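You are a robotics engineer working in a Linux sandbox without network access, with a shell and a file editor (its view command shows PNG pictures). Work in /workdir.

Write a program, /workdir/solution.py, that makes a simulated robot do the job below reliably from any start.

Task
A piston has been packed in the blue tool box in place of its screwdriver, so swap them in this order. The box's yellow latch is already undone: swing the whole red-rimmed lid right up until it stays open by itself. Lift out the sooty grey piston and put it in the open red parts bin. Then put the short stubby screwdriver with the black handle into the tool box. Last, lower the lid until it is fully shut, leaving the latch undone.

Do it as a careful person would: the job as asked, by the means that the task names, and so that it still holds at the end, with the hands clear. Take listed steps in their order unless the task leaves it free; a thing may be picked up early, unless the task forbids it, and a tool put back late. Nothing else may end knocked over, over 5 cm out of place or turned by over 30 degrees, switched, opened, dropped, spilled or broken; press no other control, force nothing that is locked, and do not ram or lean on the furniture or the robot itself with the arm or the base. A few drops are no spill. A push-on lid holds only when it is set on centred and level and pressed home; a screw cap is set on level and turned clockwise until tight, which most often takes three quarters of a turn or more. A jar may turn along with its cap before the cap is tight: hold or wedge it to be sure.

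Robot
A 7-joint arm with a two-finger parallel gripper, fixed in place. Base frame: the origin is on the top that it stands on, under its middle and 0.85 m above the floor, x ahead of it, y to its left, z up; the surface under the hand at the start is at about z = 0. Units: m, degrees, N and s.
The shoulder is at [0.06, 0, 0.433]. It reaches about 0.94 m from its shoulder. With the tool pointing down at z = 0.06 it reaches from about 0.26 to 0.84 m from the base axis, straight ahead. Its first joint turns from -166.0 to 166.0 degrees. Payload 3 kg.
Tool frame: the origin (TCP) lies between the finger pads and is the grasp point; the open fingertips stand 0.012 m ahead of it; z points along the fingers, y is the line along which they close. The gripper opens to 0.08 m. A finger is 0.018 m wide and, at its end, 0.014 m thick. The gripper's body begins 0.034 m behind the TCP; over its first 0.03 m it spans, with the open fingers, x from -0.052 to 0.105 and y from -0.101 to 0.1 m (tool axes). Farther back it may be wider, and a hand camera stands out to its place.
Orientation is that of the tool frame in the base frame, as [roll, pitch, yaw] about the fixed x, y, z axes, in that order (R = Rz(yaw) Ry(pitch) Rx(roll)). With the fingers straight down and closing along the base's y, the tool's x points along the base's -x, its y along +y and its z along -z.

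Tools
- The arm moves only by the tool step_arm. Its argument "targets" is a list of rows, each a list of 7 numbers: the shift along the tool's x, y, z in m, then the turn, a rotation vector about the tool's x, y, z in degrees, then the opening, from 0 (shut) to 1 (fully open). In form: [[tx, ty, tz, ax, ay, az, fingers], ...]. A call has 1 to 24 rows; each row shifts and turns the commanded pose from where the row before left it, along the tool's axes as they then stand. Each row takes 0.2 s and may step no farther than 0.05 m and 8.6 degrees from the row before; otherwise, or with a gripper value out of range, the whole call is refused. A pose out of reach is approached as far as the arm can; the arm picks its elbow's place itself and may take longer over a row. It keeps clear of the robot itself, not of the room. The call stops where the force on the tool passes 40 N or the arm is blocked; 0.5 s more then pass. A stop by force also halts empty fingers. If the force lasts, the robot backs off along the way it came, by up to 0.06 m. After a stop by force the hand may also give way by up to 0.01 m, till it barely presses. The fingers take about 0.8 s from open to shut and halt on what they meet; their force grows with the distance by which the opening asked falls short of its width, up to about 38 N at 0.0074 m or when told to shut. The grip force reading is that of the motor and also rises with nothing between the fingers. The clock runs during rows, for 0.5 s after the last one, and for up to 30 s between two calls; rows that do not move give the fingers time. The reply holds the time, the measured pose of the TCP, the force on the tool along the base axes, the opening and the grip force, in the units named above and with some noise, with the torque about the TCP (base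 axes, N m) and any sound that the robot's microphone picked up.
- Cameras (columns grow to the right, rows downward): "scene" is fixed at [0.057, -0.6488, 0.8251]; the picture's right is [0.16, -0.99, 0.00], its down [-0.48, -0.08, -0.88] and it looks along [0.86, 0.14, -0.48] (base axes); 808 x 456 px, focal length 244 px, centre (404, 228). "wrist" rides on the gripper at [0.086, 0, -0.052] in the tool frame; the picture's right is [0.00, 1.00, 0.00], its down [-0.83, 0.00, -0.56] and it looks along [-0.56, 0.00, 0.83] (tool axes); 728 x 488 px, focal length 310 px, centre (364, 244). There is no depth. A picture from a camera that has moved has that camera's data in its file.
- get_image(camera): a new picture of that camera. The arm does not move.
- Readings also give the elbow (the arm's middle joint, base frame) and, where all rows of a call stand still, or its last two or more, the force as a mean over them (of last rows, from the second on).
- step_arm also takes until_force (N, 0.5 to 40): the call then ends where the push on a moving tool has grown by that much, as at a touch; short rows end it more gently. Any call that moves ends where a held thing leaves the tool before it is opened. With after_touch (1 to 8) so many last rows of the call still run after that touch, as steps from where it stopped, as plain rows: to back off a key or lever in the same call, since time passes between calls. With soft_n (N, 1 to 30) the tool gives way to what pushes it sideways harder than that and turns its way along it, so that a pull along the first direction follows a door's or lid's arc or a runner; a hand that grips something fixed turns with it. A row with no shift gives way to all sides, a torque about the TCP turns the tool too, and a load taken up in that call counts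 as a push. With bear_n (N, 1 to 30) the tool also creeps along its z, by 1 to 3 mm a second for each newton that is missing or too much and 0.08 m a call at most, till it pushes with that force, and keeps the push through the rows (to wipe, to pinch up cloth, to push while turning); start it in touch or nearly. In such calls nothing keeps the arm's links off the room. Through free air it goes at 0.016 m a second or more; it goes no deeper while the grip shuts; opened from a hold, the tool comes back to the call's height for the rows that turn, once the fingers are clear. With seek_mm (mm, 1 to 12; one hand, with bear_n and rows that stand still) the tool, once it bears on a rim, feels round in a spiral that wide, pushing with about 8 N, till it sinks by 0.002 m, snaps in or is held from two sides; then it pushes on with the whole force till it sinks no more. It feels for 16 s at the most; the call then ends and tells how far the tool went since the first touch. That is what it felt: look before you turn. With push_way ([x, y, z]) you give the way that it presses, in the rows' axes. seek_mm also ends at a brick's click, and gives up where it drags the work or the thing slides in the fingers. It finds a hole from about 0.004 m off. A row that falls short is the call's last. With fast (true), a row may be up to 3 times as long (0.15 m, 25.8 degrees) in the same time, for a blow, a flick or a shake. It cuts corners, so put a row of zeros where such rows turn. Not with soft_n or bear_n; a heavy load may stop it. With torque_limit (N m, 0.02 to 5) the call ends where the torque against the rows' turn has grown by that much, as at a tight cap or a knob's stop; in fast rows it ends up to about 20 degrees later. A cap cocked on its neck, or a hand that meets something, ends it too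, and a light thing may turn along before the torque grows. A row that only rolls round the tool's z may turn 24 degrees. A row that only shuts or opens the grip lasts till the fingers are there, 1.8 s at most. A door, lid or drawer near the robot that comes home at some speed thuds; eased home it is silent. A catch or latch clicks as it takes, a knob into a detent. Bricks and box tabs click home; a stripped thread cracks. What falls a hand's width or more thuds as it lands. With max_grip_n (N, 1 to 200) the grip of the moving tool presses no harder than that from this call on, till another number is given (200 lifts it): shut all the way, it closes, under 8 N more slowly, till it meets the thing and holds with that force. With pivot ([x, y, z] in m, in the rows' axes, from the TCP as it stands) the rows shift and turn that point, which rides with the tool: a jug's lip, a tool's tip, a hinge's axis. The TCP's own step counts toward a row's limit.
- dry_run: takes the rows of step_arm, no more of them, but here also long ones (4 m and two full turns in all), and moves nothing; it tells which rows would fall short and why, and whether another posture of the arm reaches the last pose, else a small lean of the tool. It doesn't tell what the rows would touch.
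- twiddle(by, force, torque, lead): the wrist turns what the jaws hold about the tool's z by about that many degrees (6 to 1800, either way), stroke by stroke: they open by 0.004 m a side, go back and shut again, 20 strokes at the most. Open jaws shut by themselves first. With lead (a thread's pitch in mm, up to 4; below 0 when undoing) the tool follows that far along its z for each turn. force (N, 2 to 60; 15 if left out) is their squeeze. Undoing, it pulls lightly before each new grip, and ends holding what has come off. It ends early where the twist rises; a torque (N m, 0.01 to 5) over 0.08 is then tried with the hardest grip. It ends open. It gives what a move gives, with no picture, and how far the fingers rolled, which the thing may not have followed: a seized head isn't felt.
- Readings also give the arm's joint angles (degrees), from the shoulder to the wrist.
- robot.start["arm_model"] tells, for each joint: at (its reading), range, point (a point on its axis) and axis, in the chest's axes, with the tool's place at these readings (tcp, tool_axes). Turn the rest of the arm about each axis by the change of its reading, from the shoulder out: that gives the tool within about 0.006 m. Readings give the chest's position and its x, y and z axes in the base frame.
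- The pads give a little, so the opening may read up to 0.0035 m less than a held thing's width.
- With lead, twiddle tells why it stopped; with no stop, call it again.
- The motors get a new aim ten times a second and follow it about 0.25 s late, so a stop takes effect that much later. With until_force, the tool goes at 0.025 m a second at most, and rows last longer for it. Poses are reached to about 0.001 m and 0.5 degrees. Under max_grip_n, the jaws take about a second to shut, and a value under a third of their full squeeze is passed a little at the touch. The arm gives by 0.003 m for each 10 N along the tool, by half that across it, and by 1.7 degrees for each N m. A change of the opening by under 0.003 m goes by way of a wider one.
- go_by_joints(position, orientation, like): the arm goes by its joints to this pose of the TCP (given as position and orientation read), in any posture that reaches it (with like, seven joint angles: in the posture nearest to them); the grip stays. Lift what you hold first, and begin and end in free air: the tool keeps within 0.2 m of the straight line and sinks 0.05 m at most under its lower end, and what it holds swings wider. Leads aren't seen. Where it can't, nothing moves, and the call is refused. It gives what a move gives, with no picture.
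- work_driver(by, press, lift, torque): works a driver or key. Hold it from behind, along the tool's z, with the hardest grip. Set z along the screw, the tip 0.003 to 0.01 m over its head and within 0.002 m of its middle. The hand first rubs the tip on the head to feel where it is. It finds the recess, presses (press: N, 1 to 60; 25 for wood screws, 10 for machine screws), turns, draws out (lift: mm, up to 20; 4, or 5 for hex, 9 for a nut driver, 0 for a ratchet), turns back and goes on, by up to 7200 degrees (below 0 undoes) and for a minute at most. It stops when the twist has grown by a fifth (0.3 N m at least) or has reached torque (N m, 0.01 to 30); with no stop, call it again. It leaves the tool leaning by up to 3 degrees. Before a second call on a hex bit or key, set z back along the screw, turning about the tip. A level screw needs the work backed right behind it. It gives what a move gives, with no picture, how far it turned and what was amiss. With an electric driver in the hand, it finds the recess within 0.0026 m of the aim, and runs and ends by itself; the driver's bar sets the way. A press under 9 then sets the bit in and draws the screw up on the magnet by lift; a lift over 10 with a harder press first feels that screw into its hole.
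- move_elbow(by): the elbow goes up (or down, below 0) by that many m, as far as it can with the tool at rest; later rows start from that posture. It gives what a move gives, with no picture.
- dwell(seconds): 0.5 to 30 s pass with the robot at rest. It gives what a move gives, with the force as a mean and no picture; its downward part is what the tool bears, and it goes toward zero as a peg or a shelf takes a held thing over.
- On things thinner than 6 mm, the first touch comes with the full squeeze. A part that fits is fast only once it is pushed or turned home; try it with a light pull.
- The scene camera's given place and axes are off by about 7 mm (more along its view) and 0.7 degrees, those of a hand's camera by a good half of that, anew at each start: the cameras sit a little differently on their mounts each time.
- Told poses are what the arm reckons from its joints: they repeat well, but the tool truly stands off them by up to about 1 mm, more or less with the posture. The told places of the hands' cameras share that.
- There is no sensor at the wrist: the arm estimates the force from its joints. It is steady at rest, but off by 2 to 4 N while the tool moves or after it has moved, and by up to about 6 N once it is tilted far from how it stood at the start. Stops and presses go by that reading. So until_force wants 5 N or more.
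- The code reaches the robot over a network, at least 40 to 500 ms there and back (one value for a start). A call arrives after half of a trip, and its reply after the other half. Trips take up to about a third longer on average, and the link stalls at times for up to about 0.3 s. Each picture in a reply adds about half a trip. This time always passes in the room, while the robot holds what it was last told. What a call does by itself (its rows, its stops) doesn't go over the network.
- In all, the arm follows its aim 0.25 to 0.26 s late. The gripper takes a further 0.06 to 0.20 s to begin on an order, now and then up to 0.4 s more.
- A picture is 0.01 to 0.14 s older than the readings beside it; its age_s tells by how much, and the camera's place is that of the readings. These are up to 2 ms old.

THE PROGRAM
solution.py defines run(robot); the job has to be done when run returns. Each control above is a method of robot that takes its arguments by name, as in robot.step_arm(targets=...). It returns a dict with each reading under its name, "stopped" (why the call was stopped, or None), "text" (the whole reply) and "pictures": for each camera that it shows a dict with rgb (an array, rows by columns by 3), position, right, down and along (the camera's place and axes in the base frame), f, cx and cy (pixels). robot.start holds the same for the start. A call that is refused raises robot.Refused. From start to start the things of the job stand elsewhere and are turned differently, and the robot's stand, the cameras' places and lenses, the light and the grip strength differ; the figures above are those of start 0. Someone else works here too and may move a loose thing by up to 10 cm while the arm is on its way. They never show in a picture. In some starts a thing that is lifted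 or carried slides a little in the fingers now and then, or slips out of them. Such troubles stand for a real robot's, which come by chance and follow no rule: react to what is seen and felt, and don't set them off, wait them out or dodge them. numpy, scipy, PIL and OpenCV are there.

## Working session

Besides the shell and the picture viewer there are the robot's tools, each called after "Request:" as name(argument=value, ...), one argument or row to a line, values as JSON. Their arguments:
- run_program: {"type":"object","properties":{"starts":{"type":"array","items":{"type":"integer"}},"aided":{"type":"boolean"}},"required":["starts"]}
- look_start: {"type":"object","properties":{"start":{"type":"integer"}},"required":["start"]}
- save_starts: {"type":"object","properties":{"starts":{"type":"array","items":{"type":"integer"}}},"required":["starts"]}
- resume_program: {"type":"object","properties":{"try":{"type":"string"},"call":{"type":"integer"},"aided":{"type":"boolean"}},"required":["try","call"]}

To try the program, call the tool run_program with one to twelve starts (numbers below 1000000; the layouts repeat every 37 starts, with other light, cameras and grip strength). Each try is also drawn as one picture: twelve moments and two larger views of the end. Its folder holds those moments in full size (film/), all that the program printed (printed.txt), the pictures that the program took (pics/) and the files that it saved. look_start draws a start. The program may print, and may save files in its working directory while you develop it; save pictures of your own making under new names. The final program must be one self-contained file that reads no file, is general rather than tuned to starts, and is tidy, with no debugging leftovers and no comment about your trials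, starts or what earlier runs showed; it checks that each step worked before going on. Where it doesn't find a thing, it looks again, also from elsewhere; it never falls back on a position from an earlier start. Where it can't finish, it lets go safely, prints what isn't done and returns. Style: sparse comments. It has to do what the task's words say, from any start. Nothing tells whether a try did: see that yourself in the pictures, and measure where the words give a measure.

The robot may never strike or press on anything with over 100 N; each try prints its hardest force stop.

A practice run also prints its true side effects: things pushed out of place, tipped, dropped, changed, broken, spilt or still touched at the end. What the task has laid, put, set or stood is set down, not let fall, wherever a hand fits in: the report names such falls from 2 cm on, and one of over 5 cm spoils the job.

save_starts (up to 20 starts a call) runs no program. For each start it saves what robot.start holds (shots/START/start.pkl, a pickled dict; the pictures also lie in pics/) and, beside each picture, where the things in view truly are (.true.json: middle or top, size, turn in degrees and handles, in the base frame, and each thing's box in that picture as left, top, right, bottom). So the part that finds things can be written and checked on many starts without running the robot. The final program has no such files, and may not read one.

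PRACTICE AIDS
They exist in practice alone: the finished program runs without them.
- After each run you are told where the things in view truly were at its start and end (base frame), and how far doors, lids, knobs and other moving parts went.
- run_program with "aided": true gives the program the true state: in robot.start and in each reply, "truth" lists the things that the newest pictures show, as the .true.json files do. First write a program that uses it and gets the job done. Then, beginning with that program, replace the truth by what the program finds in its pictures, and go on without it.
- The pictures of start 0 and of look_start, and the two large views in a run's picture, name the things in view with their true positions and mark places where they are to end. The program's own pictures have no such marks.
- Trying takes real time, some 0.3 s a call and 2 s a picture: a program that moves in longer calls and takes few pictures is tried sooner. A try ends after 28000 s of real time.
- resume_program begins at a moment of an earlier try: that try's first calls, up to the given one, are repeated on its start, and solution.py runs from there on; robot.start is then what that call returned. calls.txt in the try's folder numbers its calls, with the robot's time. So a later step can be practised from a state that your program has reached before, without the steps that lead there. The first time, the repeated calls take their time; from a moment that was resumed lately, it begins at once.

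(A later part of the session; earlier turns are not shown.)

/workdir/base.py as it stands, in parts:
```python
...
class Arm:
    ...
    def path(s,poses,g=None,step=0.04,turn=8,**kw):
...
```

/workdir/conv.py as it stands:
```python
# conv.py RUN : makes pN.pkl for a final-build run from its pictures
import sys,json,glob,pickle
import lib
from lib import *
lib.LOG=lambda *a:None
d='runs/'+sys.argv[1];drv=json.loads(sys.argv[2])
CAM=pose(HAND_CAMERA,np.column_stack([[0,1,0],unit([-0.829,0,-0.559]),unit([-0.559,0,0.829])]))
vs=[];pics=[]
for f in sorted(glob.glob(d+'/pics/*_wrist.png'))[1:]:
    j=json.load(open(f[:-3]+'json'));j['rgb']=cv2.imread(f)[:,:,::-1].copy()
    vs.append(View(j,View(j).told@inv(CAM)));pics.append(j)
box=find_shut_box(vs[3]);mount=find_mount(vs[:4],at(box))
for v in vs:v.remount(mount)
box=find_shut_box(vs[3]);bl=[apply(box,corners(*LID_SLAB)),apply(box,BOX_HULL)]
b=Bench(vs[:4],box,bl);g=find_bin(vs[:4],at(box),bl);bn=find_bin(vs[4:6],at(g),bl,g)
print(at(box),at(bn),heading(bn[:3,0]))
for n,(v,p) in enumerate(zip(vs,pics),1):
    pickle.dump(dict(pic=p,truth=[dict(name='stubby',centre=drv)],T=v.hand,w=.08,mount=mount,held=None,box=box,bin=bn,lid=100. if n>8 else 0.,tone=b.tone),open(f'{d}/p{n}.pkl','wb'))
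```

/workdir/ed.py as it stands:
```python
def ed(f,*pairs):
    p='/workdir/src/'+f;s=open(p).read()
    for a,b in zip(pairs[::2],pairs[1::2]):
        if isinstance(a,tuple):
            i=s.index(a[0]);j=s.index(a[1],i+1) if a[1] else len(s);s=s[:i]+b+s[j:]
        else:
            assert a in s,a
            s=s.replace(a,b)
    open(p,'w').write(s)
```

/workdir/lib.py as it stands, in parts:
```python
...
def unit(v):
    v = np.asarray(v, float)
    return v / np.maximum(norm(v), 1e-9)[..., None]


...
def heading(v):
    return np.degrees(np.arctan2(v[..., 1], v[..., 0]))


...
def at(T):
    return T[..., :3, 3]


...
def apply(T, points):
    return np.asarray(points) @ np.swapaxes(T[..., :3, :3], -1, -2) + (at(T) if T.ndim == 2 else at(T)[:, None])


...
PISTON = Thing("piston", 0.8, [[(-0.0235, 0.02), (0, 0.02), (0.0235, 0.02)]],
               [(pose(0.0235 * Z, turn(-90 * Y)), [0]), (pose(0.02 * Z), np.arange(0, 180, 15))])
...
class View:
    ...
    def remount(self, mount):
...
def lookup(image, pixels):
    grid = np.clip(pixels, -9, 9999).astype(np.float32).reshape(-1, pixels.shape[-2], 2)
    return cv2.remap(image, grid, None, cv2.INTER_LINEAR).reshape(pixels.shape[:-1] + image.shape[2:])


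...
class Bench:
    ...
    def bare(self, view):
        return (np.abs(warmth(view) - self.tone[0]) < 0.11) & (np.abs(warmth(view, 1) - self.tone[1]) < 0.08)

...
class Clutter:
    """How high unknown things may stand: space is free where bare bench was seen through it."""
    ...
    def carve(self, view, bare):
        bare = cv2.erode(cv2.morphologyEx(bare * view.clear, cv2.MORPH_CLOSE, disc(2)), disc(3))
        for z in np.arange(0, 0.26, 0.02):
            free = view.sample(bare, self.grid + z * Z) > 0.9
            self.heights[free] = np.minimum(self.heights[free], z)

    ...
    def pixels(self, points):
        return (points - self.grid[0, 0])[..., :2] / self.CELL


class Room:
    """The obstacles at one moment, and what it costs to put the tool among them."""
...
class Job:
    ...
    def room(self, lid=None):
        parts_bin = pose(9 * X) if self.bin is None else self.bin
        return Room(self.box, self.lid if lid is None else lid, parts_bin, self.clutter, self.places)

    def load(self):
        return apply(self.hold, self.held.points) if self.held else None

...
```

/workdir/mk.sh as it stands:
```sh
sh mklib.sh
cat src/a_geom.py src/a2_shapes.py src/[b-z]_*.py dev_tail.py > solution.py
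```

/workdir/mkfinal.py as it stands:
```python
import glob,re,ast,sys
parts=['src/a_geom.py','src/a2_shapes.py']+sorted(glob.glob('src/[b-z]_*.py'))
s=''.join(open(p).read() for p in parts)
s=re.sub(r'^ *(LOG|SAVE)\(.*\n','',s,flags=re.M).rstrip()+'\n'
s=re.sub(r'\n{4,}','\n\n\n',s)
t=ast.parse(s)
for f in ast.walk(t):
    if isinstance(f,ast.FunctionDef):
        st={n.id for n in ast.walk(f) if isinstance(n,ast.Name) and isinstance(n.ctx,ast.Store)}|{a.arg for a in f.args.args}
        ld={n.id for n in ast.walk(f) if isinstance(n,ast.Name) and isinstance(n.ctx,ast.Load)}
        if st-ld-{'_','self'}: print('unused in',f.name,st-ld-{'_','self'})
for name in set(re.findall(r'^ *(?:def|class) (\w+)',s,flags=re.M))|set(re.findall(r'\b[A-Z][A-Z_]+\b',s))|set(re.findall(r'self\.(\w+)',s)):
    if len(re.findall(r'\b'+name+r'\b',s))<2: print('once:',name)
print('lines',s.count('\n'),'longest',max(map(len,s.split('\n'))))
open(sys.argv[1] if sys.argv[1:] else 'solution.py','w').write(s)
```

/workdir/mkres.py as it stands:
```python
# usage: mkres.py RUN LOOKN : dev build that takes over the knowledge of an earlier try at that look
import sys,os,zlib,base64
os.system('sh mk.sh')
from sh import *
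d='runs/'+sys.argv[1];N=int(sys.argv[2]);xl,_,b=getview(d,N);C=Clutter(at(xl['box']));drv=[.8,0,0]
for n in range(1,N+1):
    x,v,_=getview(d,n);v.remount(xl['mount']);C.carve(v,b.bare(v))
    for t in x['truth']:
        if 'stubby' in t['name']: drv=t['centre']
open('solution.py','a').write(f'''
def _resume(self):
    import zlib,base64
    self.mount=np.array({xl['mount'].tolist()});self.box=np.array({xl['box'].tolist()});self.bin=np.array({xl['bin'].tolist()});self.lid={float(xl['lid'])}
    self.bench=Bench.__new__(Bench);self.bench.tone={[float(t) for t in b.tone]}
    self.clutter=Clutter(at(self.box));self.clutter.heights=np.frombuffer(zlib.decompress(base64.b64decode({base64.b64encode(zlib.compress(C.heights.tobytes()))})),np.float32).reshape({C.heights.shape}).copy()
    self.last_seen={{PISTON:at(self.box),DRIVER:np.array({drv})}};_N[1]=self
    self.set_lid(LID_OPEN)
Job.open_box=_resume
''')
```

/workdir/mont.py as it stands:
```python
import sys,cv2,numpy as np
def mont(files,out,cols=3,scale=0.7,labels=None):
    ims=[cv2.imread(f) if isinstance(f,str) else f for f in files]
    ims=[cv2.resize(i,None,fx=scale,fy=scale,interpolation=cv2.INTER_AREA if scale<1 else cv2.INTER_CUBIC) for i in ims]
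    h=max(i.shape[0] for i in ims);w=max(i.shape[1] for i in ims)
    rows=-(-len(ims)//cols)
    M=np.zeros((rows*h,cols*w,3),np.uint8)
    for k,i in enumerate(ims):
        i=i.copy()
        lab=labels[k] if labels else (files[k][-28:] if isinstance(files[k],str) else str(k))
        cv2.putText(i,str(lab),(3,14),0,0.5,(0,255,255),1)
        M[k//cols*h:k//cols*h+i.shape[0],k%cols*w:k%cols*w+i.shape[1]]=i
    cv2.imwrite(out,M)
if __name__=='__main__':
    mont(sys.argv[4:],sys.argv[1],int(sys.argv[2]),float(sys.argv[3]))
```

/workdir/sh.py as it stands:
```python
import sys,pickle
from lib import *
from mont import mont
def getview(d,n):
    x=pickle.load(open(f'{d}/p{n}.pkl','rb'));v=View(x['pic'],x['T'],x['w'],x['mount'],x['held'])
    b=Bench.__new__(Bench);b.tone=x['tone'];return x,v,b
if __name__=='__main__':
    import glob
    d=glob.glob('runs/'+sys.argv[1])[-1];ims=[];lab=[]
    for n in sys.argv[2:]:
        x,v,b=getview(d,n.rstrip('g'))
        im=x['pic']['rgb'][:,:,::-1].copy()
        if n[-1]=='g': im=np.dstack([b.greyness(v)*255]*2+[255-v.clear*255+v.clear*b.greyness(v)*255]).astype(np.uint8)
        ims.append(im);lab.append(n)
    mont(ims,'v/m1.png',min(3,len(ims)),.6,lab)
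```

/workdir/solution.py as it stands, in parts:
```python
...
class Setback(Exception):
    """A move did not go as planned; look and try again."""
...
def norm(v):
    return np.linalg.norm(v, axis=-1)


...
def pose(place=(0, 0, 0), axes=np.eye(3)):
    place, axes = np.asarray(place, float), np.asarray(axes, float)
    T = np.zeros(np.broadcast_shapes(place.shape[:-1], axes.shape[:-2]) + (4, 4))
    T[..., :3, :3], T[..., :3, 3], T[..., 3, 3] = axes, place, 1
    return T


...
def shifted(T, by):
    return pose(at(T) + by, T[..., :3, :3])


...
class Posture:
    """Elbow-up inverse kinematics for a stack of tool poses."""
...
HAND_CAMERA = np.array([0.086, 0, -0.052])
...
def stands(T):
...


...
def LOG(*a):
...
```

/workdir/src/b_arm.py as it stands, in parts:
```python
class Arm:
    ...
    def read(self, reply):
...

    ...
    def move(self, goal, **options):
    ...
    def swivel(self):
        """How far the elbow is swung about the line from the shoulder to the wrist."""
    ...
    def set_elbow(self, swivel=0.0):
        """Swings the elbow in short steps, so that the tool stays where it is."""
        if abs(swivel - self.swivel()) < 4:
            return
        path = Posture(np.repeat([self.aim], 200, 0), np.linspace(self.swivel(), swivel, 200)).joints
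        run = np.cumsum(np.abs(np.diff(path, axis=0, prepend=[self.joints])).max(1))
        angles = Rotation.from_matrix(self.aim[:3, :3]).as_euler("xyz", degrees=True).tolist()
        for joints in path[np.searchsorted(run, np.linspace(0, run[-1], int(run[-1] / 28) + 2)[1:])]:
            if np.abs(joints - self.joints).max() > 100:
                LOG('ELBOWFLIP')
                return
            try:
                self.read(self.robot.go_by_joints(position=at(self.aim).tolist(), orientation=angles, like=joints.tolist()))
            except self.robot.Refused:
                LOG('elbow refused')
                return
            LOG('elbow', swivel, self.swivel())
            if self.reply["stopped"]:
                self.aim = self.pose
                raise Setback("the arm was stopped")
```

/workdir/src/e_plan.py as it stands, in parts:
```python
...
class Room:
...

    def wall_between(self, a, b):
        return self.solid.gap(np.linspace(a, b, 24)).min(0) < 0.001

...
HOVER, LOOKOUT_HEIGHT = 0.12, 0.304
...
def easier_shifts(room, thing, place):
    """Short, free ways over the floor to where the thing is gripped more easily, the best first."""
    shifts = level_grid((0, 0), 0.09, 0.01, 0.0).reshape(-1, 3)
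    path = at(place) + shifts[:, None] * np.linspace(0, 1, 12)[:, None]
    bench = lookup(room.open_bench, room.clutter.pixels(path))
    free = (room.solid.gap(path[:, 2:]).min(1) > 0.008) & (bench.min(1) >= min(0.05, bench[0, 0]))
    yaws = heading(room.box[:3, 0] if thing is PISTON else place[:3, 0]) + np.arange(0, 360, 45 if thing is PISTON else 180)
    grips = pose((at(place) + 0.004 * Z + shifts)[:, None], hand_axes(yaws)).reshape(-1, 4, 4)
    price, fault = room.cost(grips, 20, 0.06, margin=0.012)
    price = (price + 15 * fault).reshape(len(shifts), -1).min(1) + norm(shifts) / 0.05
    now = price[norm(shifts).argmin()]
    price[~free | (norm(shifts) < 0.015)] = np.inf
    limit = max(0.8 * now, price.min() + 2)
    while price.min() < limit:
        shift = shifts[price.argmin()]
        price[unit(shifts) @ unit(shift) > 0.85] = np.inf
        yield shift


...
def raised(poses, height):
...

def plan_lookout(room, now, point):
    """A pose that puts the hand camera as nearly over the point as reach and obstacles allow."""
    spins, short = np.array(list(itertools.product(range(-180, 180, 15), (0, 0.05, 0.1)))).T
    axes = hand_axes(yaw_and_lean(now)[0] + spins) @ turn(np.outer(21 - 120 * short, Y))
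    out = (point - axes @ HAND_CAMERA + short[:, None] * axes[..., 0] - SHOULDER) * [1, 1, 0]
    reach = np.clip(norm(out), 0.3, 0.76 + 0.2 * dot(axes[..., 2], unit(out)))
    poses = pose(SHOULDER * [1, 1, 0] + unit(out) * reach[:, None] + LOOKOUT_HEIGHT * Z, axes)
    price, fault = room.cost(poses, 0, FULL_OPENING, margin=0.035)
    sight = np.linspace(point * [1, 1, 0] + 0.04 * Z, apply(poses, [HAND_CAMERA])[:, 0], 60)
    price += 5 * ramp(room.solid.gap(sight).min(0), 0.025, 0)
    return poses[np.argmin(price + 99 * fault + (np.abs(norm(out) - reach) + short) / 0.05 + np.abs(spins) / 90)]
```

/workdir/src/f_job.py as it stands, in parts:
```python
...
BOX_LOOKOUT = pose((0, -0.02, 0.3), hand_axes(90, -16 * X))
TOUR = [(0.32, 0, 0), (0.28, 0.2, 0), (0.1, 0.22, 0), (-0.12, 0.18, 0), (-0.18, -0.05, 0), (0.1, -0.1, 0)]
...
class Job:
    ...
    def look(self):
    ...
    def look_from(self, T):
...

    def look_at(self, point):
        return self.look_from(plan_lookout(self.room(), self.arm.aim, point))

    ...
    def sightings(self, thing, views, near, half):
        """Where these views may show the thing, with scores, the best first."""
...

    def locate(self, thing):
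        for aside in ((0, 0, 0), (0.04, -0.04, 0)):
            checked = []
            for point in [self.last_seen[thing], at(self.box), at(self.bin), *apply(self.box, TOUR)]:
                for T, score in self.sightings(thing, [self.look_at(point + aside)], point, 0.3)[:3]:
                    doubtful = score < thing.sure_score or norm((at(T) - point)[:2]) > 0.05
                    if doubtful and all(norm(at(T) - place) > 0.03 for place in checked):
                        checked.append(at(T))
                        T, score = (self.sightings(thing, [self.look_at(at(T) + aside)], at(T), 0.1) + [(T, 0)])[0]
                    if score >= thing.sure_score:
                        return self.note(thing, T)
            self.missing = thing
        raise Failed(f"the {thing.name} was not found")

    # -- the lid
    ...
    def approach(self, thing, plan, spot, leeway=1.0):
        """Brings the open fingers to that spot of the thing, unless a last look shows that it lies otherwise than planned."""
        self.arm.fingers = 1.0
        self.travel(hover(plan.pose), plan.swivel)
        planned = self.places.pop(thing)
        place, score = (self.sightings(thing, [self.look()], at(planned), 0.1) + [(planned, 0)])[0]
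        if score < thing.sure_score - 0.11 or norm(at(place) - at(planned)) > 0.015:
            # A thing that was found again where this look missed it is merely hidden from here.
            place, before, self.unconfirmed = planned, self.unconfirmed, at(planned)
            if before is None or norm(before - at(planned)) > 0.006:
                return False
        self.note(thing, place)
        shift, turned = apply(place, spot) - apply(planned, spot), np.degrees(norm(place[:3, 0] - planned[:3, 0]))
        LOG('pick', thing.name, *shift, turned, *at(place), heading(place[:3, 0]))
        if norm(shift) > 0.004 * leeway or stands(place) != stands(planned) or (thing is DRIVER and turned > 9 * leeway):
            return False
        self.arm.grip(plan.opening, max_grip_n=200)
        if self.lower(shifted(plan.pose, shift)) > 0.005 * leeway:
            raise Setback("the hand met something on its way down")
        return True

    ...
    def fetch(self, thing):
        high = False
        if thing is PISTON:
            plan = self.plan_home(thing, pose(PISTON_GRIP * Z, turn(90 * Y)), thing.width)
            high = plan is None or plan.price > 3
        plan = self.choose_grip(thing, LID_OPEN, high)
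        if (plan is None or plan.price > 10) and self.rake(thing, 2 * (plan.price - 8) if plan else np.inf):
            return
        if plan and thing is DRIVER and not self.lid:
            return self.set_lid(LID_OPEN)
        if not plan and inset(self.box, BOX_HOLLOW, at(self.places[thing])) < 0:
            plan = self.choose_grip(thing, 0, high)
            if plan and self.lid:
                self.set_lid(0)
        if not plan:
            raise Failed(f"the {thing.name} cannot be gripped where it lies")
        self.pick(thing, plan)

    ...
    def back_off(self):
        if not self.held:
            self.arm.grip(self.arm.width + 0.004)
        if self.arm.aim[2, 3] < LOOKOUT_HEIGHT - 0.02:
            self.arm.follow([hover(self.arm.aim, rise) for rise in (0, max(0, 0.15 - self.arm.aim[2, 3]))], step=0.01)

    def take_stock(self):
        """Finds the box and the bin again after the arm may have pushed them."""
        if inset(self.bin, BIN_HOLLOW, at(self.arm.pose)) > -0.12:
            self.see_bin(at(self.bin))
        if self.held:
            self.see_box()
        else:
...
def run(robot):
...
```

```bash
cd /workdir && grep -E "pick|RAKE|SETBACK|gripped|lowered|truth sooty" runs/055_start255/log.txt | awk '$2!="truth" || $5$6!=p {print} $2=="truth"{p=$5$6}' | cut -c1-130 | head -70
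```

```text
130    truth sooty piston [0.565, 0.131, 0.02] 72.0 90
289 pick piston 0.0066 0.0080 0.0000 0.0000 0.5711 0.1330 0.0235 1.5
318 pick piston -0.0045 -0.0030 -0.0035 81.0 0.5666 0.1300 0.0200 162.3
389 pick piston 0.0000 0.0000 0.0000 0.0000 0.5655 0.1299 0.0200 -21.3
399 lowered -0.0000 0.0003 -0.0003 -1.8 -1.0 1.2
399 RAKE 3.5 -0.0900 0.0600
410    truth sooty piston [0.553, 0.133, 0.02] 76.0 90
433 pick piston -0.0043 0.0038 0.0000 14.7 0.5489 0.1366 0.0200 153.3
443 lowered -0.0002 0.0008 0.0003 -1.2 -1.0 0.7000
443 RAKE 4.0 -0.0900 0.0700
455    truth sooty piston [0.539, 0.143, 0.02] 75.0 90
524 pick piston -0.0035 0.0026 0.0000 0.0000 0.5333 0.1384 0.0235 8.1
534 lowered 0.0011 0.0001 0.0004 0.1000 -1.3 1.2
534 RAKE 18.2 -0.0800 0.0600
752 SETBACK the arm was stopped
762 SETBACK the arm was stopped
772 SETBACK the arm was stopped
782 SETBACK the arm was stopped
792 SETBACK the arm was stopped
802 SETBACK the arm was stopped
812 SETBACK the arm was stopped
821 SETBACK the arm was stopped
831 SETBACK the arm was stopped
841 SETBACK the arm was stopped
851 SETBACK the arm was stopped
861 SETBACK the arm was stopped
871 SETBACK the arm was stopped
881 SETBACK the arm was stopped
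891 SETBACK the arm was stopped
901 SETBACK the arm was stopped
908 SETBACK the arm was stopped
910 SETBACK the arm was stopped
912 SETBACK the arm was stopped
914 SETBACK the arm was stopped
917 SETBACK the arm was stopped
919 SETBACK the arm was stopped
921 SETBACK the arm was stopped
923 SETBACK the arm was stopped
```

```bash
cd /workdir && python sh.py 055_start255 21 24 25 26 28 30 
```

```text
(no output)
```

View /workdir/v/m1.png

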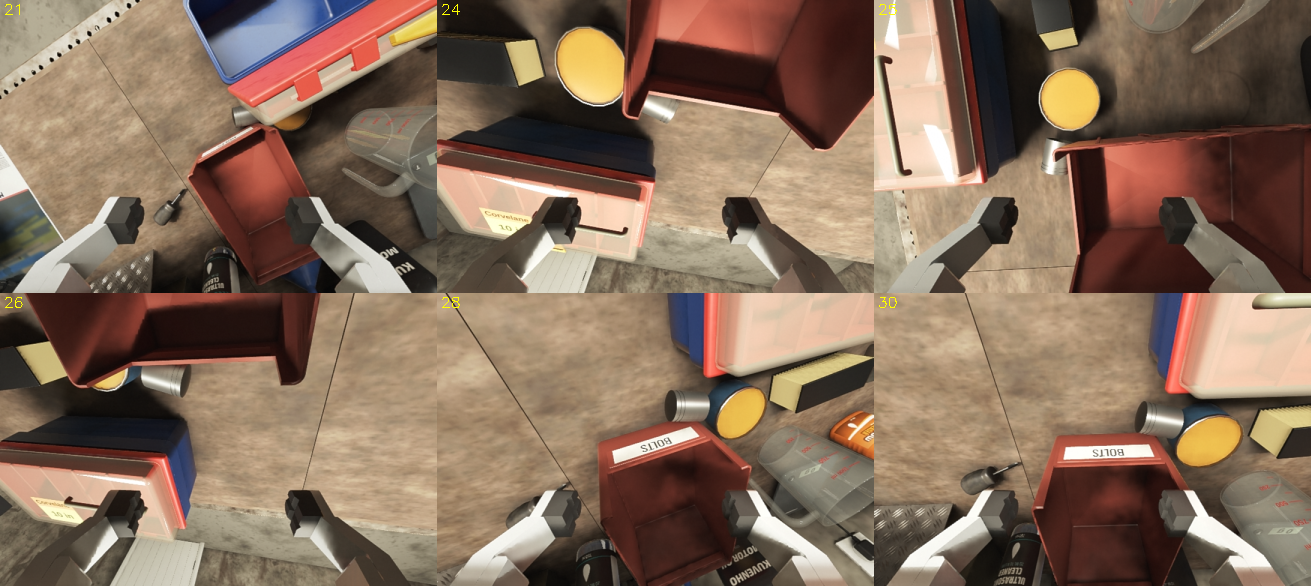

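```bash
cd /workdir && awk '$1>=700 && $1<=765 || $1 ~ /[a-z]/' runs/055_start255/log.txt | grep -vE "truth|chest|wrist_|grip_|clock" | cut -c1-260 | head -40; grep STOP runs/055_start255/log.txt | cut -c1-200 | tail -3
```

```text
position: [0.6286, 0.1097, 0.0235]
orientation: [179.8, 0.5, -92.8]
joint angles: [9.6, 50.3, 1.1, 112.0, -1.2, 17.8, -75.8]
elbow: [0.3512, 0.0509, 0.5709]
joints allow a turn about the tool's z of: [230.0, -170.0]
stopped in row 10: the force on the tool changed by as much as was asked; the commanded pose now lies on the row's line, as far along as the tool got -0.0003 -0.0016 -0.0060
position: [0.4996, 0.1388, 0.0542]
orientation: [174.5, -5.1, 76.5]
joint angles: [81.2, 60.0, -49.7, 131.7, 100.9, 39.1, 56.1]
elbow: [0.168, 0.2871, 0.545]
joints allow a turn about the tool's z of: [60.0, -270.0]
stopped in row 6: the force on the tool changed by as much as was asked; the commanded pose now lies on the row's line, as far along as the tool got 0.0003 0.0064 -0.0143
730 elbow -43.0 1.8
731 elbow -43.0 1.8
734 elbow -43.0 -21.0
735 elbow -43.0 -21.0
735 ELBOWFLIP
735 look 76 0.5049 0.1381 0.1838 -111.5
735   grey piston 0.5295 0.1477 0.0200 111.0 0.51 | 0.5347 0.1342 0.0235 15.6 0.51 | 0.5253 0.1875 0.0235 -2.7 0.35 |
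735   way 52.4 0.3040
735 ELBOWFLIP
738 ELBOWFLIP
position: [0.5122, 0.1061, 0.2988]
orientation: [-174.9, 16.3, -132.6]
joint angles: [33.7, 14.8, -29.7, 121.0, -153.5, -33.0, 118.5]
elbow: [0.207, 0.0491, 0.72]
out of reach, approached as far as the arm can: row 5 (row 5: joint 6, 7 at its end (1 is at the shoulder); short by 0.002 m and 7.0 degrees)
joints allow a turn about the tool's z of: [0.0, -330.0]
752 SETBACK the arm was stopped
753   way 3.0 0.3040
753 ELBOWFLIP
753 ELBOWFLIP
position: [0.5383, 0.1658, 0.3033]
orientation: [-162.4, -5.6, -62.4]
joint angles: [47.8, 20.6, -33.7, 112.1, -163.4, -33.0, 66.6]
elbow: [0.2119, 0.0988, 0.705]
out of reach, approached as far as the arm can: row 19 (row 19: joint 5, 6 at its end (1 is at the shoulder); short by 0.004 m and 7.0 degrees)
joints allow a turn about the tool's z of: [50.0, -270.0]
762 SETBACK the arm was stopped
763   way 10.8 0.3040
921 STOP clock: 920.9
923 STOP clock: 923.1
926 STOP clock: 926.0
```

```bash
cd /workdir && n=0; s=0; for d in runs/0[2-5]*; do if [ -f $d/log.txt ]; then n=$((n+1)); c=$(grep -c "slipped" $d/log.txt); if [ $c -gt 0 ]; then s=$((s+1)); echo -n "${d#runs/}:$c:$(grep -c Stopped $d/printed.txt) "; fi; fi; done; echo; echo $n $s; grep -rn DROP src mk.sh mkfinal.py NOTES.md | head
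```

```text
022_start76:1:1 022_start77:2:1 022_start88:1:1 022_start97:3:0 025_start111:1:1 025_start123:1:1 026_start112:4:0 026_start115:2:0 026_start117:1:0 026_start147:1:0 026_start160:2:0 036_start196:3:1 036_start199:1:1 036_start204:2:0 036_start206:1:1 036_start207:2:0 038_start199:1:0 038_start206:1:0 038_start207:1:1 039_start207:2:0 040_start217:2:0 046_start1051:3:0 046_start213:1:0 
72 23
```

```bash
cd /workdir && cat > t.py <<'E'
import lib
from sh import *
lib.LOG=lambda *a:None
ims=[];lab=[]
for d,Ns in (('runs/049_start255',(8,12,30)),('runs/050_start260',(8,12,20))):
    xl,_,b=getview(d,8);C=Clutter(at(xl['box']))
    for n in range(1,Ns[-1]+1):
        x,v,_=getview(d,n);v.remount(xl['mount']);C.carve(v,b.bare(v))
        if n in Ns:
            im=cv2.applyColorMap(np.uint8(np.sqrt(np.clip(C.heights/.26,0,1))*255),cv2.COLORMAP_VIRIDIS);k=5
            im=cv2.resize(im,None,fx=k,fy=k,interpolation=cv2.INTER_NEAREST)
            for p in np.int32((C.pixels(Room(xl['box'],0,xl['bin'],C,{}).solid.edges)+.5)*k): im[p[1],p[0]]=(0,0,255)
            cv2.circle(im,tuple(np.int32((C.pixels(apply(xl['box'],[.04,.16,0]))+.5)*k).tolist()),17,(255,255,255))
            ims.append(im[::-1][100:470,130:650]);lab.append(d[-3:]+' %d'%n)
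mont(ims,'v/m1.png',3,.85,lab)
E
python t.py
```

```text
(no output)
```

View /workdir/v/m1.png

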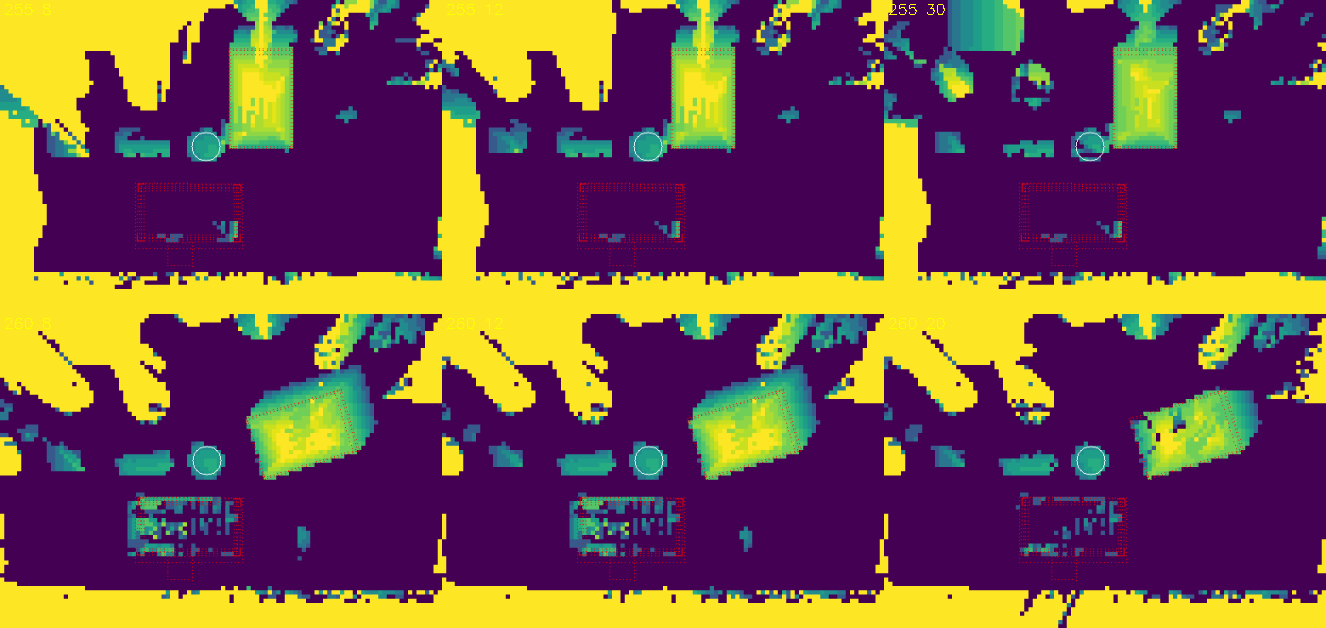

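```bash
cd /workdir && cat t_rec.py; ls runs/*/p1.pkl | wc -l; python - <<'E'
import glob,pickle
print([d[5:-7] for d in sorted(glob.glob('runs/*/p1.pkl')) if (pickle.load(open(d,'rb')).get('truth') or [{}])[0].get('size')])
E
```

```text
import glob,sys,lib,time
from sh import *
from multiprocessing import Pool
lib.LOG=lambda *a:None
def one(f):
    cv2.setNumThreads(1)
    d,n=f.rsplit('/p',1);n=int(n[:-4]);R=[]
    if d.endswith('013_start30') and n>21 or d.endswith('013_start14') and n>21: return R
    x,v,b=getview(d,n)
    if x['tone'] is None or x['held'] is not None or x['bin'] is None or not x['truth']: return R
    tr={}
    for t in x['truth']:
        if t['name']=='stubby screwdriver': tr[DRIVER]=t['handles'][0],t
        if t['name']=='sooty piston': tr[PISTON]=t['centre'],t
    room=Room(x['box'],x['lid'],x['bin'],Clutter(at(x['box'])),{})
    hover_=v.hand[2,3]<.25
    for th in(DRIVER,PISTON):
        t0=time.process_time()
        F=find_grey(th,[v],[greyness_in_bin(v,x["bin"],b.greyness(v))],at(v.hand),.16 if hover_ else .3,room.floor,[apply(lid_frame(x['box'],x['lid']),corners(*LID_SLAB))],lambda p:(norm(p-SHOULDER)<1.05)&(apply(inv(x['box']),p)[...,1]<.38))
        seen=set()
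        for T,s in F:
            k='none';e=(0,0)
            for o,(c,t) in tr.items():
                if norm(at(T)[:2]-c[:2])<.03:
                    k=o.name;e=(norm(at(T)[:2]-c[:2])*1000,wrap(heading(T[:3,0])-t['yaw']) if o is DRIVER else 90*((t['tilt']%180<20)!=stands(T)))
            if k in seen: continue
            seen.add(k);R.append((th.name,k,round(float(s),2),d[5:].replace('_start','/')+':%d'%n,round(e[0]),round(e[1]),bool(norm(at(T)[:2]-at(v.hand)[:2])<.09),bool(room.inset(at(T))>0),at(T)[:2].round(2).tolist(),time.process_time()-t0))
    return R
if __name__=='__main__':
    R=sum(Pool(2).map(one,sorted(sum([glob.glob('runs/%s*/p*.pkl'%a) for a in sys.argv[1:]],[]))),[])
    pickle.dump(R,open('rec.pkl','wb'))
    for k in sorted({r[:2] for r in R}):
        A=sorted([r for r in R if r[:2]==k and (r[6] or k[0]!=k[1])],key=lambda r:r[2]*(1 if k[0]==k[1] else -1))
        print(k,len(A),'median',A[len(A)//2][2],*['%s %s%s'%(r[2],r[3],'in'*r[7])+(str(r[8]) if k[1]=='none' else '')+';' for r in A[:12]])
        if k[0]==k[1]: print('   errors',*[r[2:6] for r in R if r[:2]==k and r[2]>.68 and (r[4]>5 or abs(r[5])>8)])
    print(np.mean([r[-1] for r in R]))
118
[]
```

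```bash
cd /workdir && cat > e.py <<'E'
from ed import ed
ed('e_plan.py', """    def wall_between(self, a, b):
""", """    def screens(self):
        \"\"\"The parts of the walls and lid that are high enough to hide a thing.\"\"\"
        return np.maximum(self.solid.corners, (-9, -9, 0.05)).reshape(-1, 8, 3)

    def wall_between(self, a, b):
""",
"""    yaws = heading(room.box[:3, 0] if thing is PISTON else place[:3, 0]) + np.arange(0, 360, 45""",
"""    free &= lookup(room.heights, room.clutter.pixels(path + 0.03 * unit(shifts)[:, None])).max(1) < 0.02
    yaws = heading(room.box[:3, 0] if thing is PISTON else place[:3, 0]) + np.arange(0, 360, 45""")
E
python e.py; sh mk.sh
sed -e 's/\[apply(lid_frame(x\[.box.\],x\[.lid.\]),corners(\*LID_SLAB))\]/(room.screens() if os.environ.get("S") else [apply(lid_frame(x["box"],x["lid"]),corners(*LID_SLAB))])/' -e 's/^import glob,sys/import os,glob,sys/' -e "s/'rec.pkl'/'rec%s.pkl'%os.environ.get('S','')/" -e 's/A\[:12\]/A[:7]/' t_rec.py > t_rec2.py
python - <<'E'
import glob,pickle
print([(d[5:-7],len(glob.glob(d[:-5]+'*.pkl'))) for d in sorted(glob.glob('runs/*/p1.pkl')) if len(pickle.load(open(d,'rb')).get('truth') or [])>1])
E
```

```text
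[('011_start3', 23), ('012_start0', 4), ('012_start12', 25), ('012_start14', 39), ('012_start2', 28), ('012_start24', 28), ('012_start29', 25), ('013_start0', 14), ('013_start14', 30), ('013_start18', 28), ('013_start23', 19), ('013_start24', 17), ('013_start30', 44), ('015_start0', 24), ('015_start10', 14), ('015_start13', 91), ('015_start16', 20), ('015_start18', 20), ('015_start30', 32), ('015_start36', 20), ('015_start6', 20), ('016_start1', 21), ('016_start10', 20), ('016_start13', 49), ('016_start30', 28), ('016_start33', 18), ('016_start4', 24), ('016_start5', 18), ('016_start7', 24), ('017_start11', 24), ('017_start13', 34), ('017_start15', 18), ('017_start17', 18), ('017_start8', 18), ('017_start9', 18), ('018_start19', 20), ('018_start20', 18), ('018_start21', 33), ('018_start22', 20), ('018_start25', 18), ('018_start26', 20), ('019_start27', 39), ('019_start28', 18), ('019_start31', 31), ('019_start32', 46), ('019_start34', 18), ('019_start35', 20), ('020_start32', 33), ('021_start32', 10), ('022_start76', 33), ('022_start77', 66), ('022_start88', 60), ('022_start97', 46), ('023_start51', 21), ('023_start67', 23), ('024_start32', 18), ('038_start196', 26), ('038_start199', 36), ('038_start206', 28), ('038_start207', 72), ('039_start207', 48), ('047_start1066', 31), ('047_start215', 23), ('048_start104', 22), ('048_start1066', 29), ('048_start215', 26), ('050_start255', 18), ('050_start260', 22), ('055_start255', 76)]
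```

```bash
cd /workdir && export OMP_NUM_THREADS=1 OPENBLAS_NUM_THREADS=1; time python t_rec2.py 022 038 039 048 050 055 2>&1 | cut -c1-900
```

```text
('piston', 'none') 444 median 0.52 0.89 022/77:28[0.42, 0.16]; 0.89 022/77:50[0.42, 0.17]; 0.88 038/207:36[0.31, 0.17]; 0.87 022/97:29[0.42, 0.17]; 0.87 039/207:21[0.31, 0.17]; 0.86 055/255:13[0.31, 0.17]; 0.79 022/77:32[0.4, 0.15];
('piston', 'piston') 126 median 0.82 0.23 055/255:21; 0.29 038/207:58; 0.4 038/207:60; 0.47 038/207:62; 0.51 055/255:76; 0.54 038/207:43; 0.56 038/207:45;
   errors (0.74, '022/97:16', 2, 90) (0.75, '022/97:32', 2, 90) (0.71, '038/207:20', 12, 0) (0.75, '038/207:38', 2, 90) (0.72, '039/207:22', 2, 90) (0.77, '039/207:40', 14, 90) (0.7, '039/207:41', 24, 0) (0.79, '039/207:43', 9, 0) (0.7, '048/104:17', 7, 90) (0.83, '048/215:15', 2, 90) (0.84, '048/215:17', 2, 90) (0.7, '055/255:33', 3, 90) (0.73, '055/255:36', 3, 90) (0.73, '055/255:39', 4, 90)
('piston', 'screwdriver') 283 median 0.63 0.78 039/207:47in; 0.77 048/1066:28in; 0.76 048/215:25in; 0.76 050/255:17in; 0.74 050/255:16in; 0.74 050/260:21in; 0.73 048/104:20in;
('screwdriver', 'none') 465 median 0.51 0.7 022/77:28[0.41, 0.17]; 0.68 022/77:50[0.41, 0.17]; 0.68 055/255:69[0.2, 0.17]; 0.67 022/77:61[0.4, 0.15]; 0.66 022/97:29[0.42, 0.17]; 0.64 055/255:13[0.31, 0.17]; 0.64 055/255:15in[0.38, 0.01];
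('screwdriver', 'piston') 248 median 0.67 0.78 022/88:14in; 0.78 022/88:26in; 0.78 022/88:30in; 0.78 022/88:51in; 0.78 022/88:53in; 0.78 022/88:57in; 0.77 022/88:16in;
('screwdriver', 'screwdriver') 133 median 0.77 0.46 048/215:20; 0.53 048/215:18; 0.66 048/104:18; 0.67 038/199:26; 0.67 048/1066:22; 0.68 022/88:60; 0.68 048/215:16;
   errors (0.78, '022/88:58', 1, 9) (0.7, '022/97:17', 2, 9) (0.72, '022/97:19', 6, 4) (0.69, '048/215:14', 1, 10) (0.75, '055/255:37', 6, -3)
0.9413469181403332
real	8m40.311s
user	12m53.976s
sys	2m31.445s
```

```bash
cd /workdir && export OMP_NUM_THREADS=1 OPENBLAS_NUM_THREADS=1; time S=1 python t_rec2.py 022 038 039 048 050 055 2>&1 | cut -c1-900
```

```text
('piston', 'none') 437 median 0.52 0.88 022/97:29[0.42, 0.17]; 0.85 055/255:13[0.31, 0.17]; 0.78 039/207:21[0.31, 0.17]; 0.77 022/77:32[0.4, 0.15]; 0.75 022/77:28[0.42, 0.16]; 0.74 022/77:50[0.42, 0.17]; 0.74 038/207:36[0.31, 0.17];
('piston', 'piston') 124 median 0.82 0.21 038/207:58; 0.37 038/207:60; 0.45 055/255:25; 0.45 055/255:52; 0.46 038/207:62; 0.46 055/255:24; 0.51 038/207:43;
   errors (0.71, '022/97:32', 2, 90) (0.81, '038/199:12', 10, 0) (0.8, '038/207:12', 9, 0) (0.69, '038/207:20', 5, 90) (0.8, '039/207:11', 6, 0) (0.77, '039/207:40', 14, 90) (0.75, '039/207:41', 24, 0) (0.79, '039/207:43', 10, 0) (0.83, '048/104:15', 5, 90) (0.69, '048/104:17', 7, 90) (0.82, '048/215:15', 2, 90) (0.83, '048/215:17', 2, 90) (0.7, '055/255:33', 3, 90) (0.74, '055/255:36', 3, 90) (0.74, '055/255:39', 4, 90)
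('piston', 'screwdriver') 285 median 0.63 0.76 039/207:47in; 0.75 048/1066:28in; 0.75 048/215:25in; 0.75 050/260:21in; 0.74 050/255:17in; 0.73 022/97:43in; 0.73 038/206:27in;
('screwdriver', 'none') 462 median 0.48 0.68 039/207:3in[0.38, 0.01]; 0.68 055/255:69[0.2, 0.17]; 0.67 022/77:32[0.4, 0.16]; 0.64 038/207:26in[0.39, 0.01]; 0.64 039/207:40[0.37, 0.26]; 0.63 039/207:21[0.1, -0.13]; 0.63 055/255:59[0.37, 0.15];
('screwdriver', 'piston') 245 median 0.67 0.78 022/88:26in; 0.78 022/88:30in; 0.78 022/88:51in; 0.78 022/88:53in; 0.78 022/88:57in; 0.77 022/88:14in; 0.77 022/88:16in;
('screwdriver', 'screwdriver') 133 median 0.77 0.46 048/215:20; 0.53 048/215:18; 0.66 048/104:18; 0.67 038/199:26; 0.67 048/1066:22; 0.68 022/88:60; 0.68 048/215:16;
   errors (0.78, '022/88:58', 1, 9) (0.7, '022/97:17', 2, 9) (0.72, '022/97:19', 6, 4) (0.69, '048/215:14', 1, 10)
0.8240119449658341
real	7m22.259s
user	11m19.414s
sys	2m4.657s
```

```bash
cd /workdir && cat > e.py <<'E'
from ed import ed
ed('e_plan.py', ("    def screens(self):", "    def wall_between"), "",
 "def plan_lookout(room, now, point):\n    \"\"\"A pose that puts the hand camera as nearly over the point as reach and obstacles allow.\"\"\"",
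 "def plan_lookout(room, now, point, aside):\n    \"\"\"A pose with the hand camera over the point, or that much aside of it, and a free sight.\"\"\"",
 "out = (point - axes @ HAND_CAMERA", "out = (point + aside - axes @ HAND_CAMERA")
ed('f_job.py', "    def look_at(self, point):\n        return self.look_from(plan_lookout(self.room(), self.arm.aim, point))",
 "    def look_at(self, point, aside=0):\n        return self.look_from(plan_lookout(self.room(), self.arm.aim, point, aside))",
 ("    def locate(self, thing):\n", "                    if score >= thing.sure_score:\n"), '''    def locate(self, thing):
        """Looks round for the thing; a slanting glimpse counts only if another view agrees."""
        for aside in ((0, 0, 0), (0.04, -0.04, 0)):
            glimpses = [-Z]
            for point in [self.last_seen[thing], at(self.box), at(self.bin), *apply(self.box, TOUR)]:
                earlier = np.array(glimpses)
                for T, score in self.sightings(thing, [self.look_at(point, aside)], point, 0.3)[:3]:
                    glimpses.append(at(T))
                    trusted = norm((at(T) - point)[:2]) < 0.05 or norm(at(T) - earlier).min() < 0.006
                    if score < thing.sure_score or not trusted:
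                        if norm(at(T) - glimpses[:-1]).min() < 0.03:
                            continue
                        T, score = (self.sightings(thing, [self.look_at(at(T), aside)], at(T), 0.1) + [(T, 0)])[0]
''',
 "        place, score = (self.sightings(thing, [self.look()], at(planned), 0.1) + [(planned, 0)])[0]\n",
 """        place, score = max(self.sightings(thing, [self.look()], at(planned), 0.1) + [(planned, 0)],
                           key=lambda sighting: sighting[1] + 0.05 * (stands(sighting[0]) == stands(planned)))
""",
 """0.15 - self.arm.aim[2, 3]))], step=0.01)
""", """0.15 - self.arm.aim[2, 3]))], step=0.01)
        if self.arm.joints[5] < 0:
            # The wrist has turned over; it is righted in the free air before the bench.
            free = self.box @ shifted(BOX_LOOKOUT, -0.23 * Y)
            self.arm.move(raised(self.arm.aim, LOOKOUT_HEIGHT)[0])
            self.arm.move(pose(at(free), self.arm.aim[:3, :3]))
            self.arm.go_by_joints(free, Posture(free).joints[0])
""")
ed('b_arm.py', ("        angles = Rotation.from_matrix(self.aim", None), '''        for joints in path[np.searchsorted(run, np.linspace(0, run[-1], int(run[-1] / 28) + 2)[1:])]:
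            if np.abs(joints - self.joints).max() > 100 or not self.go_by_joints(self.aim, joints):
                LOG('ELBOWFLIP')
                return
            LOG('elbow', swivel, self.swivel())

    def go_by_joints(self, goal, like):
        """False if the robot refuses."""
        angles = Rotation.from_matrix(goal[:3, :3]).as_euler("xyz", degrees=True)
        try:
            self.read(self.robot.go_by_joints(position=at(goal).tolist(), orientation=angles.tolist(), like=like.tolist()))
        except self.robot.Refused:
            return False
        self.aim = self.pose if self.reply["stopped"] else goal
        if self.reply["stopped"]:
            raise Setback("the arm was stopped")
        return True

''')
E
python e.py; python mkres.py 055_start255 22; sed -i 's/^    self.set_lid(LID_OPEN)$/    self.lid=0.;self.back_off();print(self.arm.reply["text"]);self.see_box();print(self.arm.joints);raise Failed("test")/' solution.py; tail -4 solution.py | cut -c1-200; awk '$2>745 && $2<756' runs/055_start255/calls.txt
```

```text
    self.clutter=Clutter(at(self.box));self.clutter.heights=np.frombuffer(zlib.decompress(base64.b64decode(b'eJztnbt220YQhl27SZ+WVd4ghaSUceEmfZo8hJ7DD6E+D+FarlOnT+s+HoJDDAaz9yvAf875j0SKwN4+zs4udlef/v3
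    self.last_seen={PISTON:at(self.box),DRIVER:np.array([0.798, 0.223, 0.017])};_N[1]=self
    self.lid=0.;self.back_off();print(self.arm.reply["text"]);self.see_box();print(self.arm.joints);raise Failed("test")
Job.open_box=_resume
281 750.2 s step_arm
282 751.6 s step_arm
283 752.6 s step_arm
```

```bash
cd /workdir && cat > e.py <<'E'
from ed import ed
ed('f_job.py', "        if self.arm.joints[5] < 0:\n", "        elif self.arm.joints[5] < 0:\n", "            self.arm.move(raised(self.arm.aim, LOOKOUT_HEIGHT)[0])\n", "")
E
python e.py; python mkres.py 055_start255 22; sed -i 's/^    self.set_lid(LID_OPEN)$/    self.lid=0.;self.back_off();print(self.arm.joints,at(self.arm.pose));self.see_box();print(self.arm.joints);raise Failed("test")/' solution.py
```

```text
(no output)
```

Request:
resume_program(
  try="055_start255",
  call=282,
)

```text
start 255: the program ran to its end; ended at 765 s after 7 calls; force stops 0; side effects: none; picture: runs/056_start255/film.png
truly, at the start (base frame, m): tool box lid middle [0.45, 0.004, 0.096], turned to -0.0 degrees (shut 0.0, open 100.0); parts bin top [0.62, 0.27, 0.004], turned 0.0 degrees; stubby screwdriver middle [0.798, 0.223, 0.017], turned -158.0 degrees; clear organiser cover middle [0.451, 0.004, 0.118], turned to -0.0 degrees (shut 0.0, open 85.0); right red clip middle [0.524, -0.066, 0.104], turned to -0.0 degrees (shut 0.0, open 80.0); left red clip middle [0.474, -0.066, 0.104], turned to -0.0 degrees (shut 0.0, open 80.0); open grease tin middle [0.49, 0.16, 0.018], turned 0.0 degrees; measuring jug middle [0.37, 0.3, 0.073], turned 20.0 degrees; lid middle [0.49, 0.51, 0.216], turned 10.0 degrees; parts bin middle [0.62, 0.27, 0.063], turned 0.0 degrees; lid middle [0.78, 0.41, 0.236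], turned 10.0 degrees; yellow latch middle [0.429, -0.093, 0.102], turned to 79.8 degrees (shut 0.0, open 80.0); blue tool box middle [0.45, 0.0, 0.044], turned 0.0 degrees; new air filter middle [0.35, 0.15, 0.027], turned 4.0 degrees
truly, at the end (base frame, m): tool box lid middle [0.454, 0.004, 0.096], turned to -0.0 degrees (shut 0.0, open 100.0); sooty piston middle [0.539, 0.143, 0.02], turned 75.0 degrees; parts bin top [0.615, 0.279, 0.004], turned -1.0 degrees; stubby screwdriver middle [0.798, 0.223, 0.017], turned -158.0 degrees; clear organiser cover middle [0.455, 0.003, 0.118], turned to -0.0 degrees (shut 0.0, open 85.0); left red clip middle [0.477, -0.066, 0.104], turned to -0.0 degrees (shut 0.0, open 80.0); yellow latch middle [0.431, -0.093, 0.102], turned to 79.5 degrees (shut 0.0, open 80.0); right red clip middle [0.527, -0.067, 0.104], turned to -0.0 degrees (shut 0.0, open 80.0); blue tool box middle [0.453, 0.0, 0.044], turned -1.0 degrees; new air filter middle [0.35, 0.15, 0.027], turned 4.0 degrees; open grease tin middle [0.468, 0.171, 0.018], turned -1.0 degrees; measuring jug middle [0.37, 0.3, 0.073], turned 20.0 degrees; new spark plug middle [0.18, 0.16, 0.044], turned 0.0 degrees; parts bin middle [0.615, 0.279, 0.063], turned -1.0 degrees; spark plug stand middle [0.18, 0.16, 0.011], turned 0.0 degrees
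truly, parts that move: tool box lid turns from 0 (shut) to 100 (open) degrees: -0 at the start, -0 to 100 on the way, -0 at the end; clear organiser cover turns from 0 (shut) to 85 (open) degrees: -0 at the start, -0 to 0.4 on the way, -0 at the end; right red clip turns from 0 (shut) to 80 (open) degrees: -0 at the start, -0 to -0 on the way, -0 at the end; left red clip turns from 0 (shut) to 80 (open) degrees: -0 at the start, -0 to -0 on the way, -0 at the end; yellow latch turns from 0 (shut) to 80 (open) degrees: 79.8 at the start, 77.9 to 80 on the way, 79.5 at the end; bottom right small-parts cabinet drawer slides from 0 (shut) to 125 (open) mm: 0 at the start, 0 to 0 on the way, 0 at the end
[-25.6  -4.4  -5.1 147.6 -27.6  31.8 -96.8] [ 0.4507 -0.2491  0.3001]
[-13.8 -13.4  15.9 155.1 -19.5  40.1 -72.4]
Stopped because test. Not done: open the lid; put the piston into the parts bin; put the screwdriver into the tool box; shut the lid.
```

```bash
cd /workdir; python mkres.py 049_start255 10
```

```text
(no output)
```

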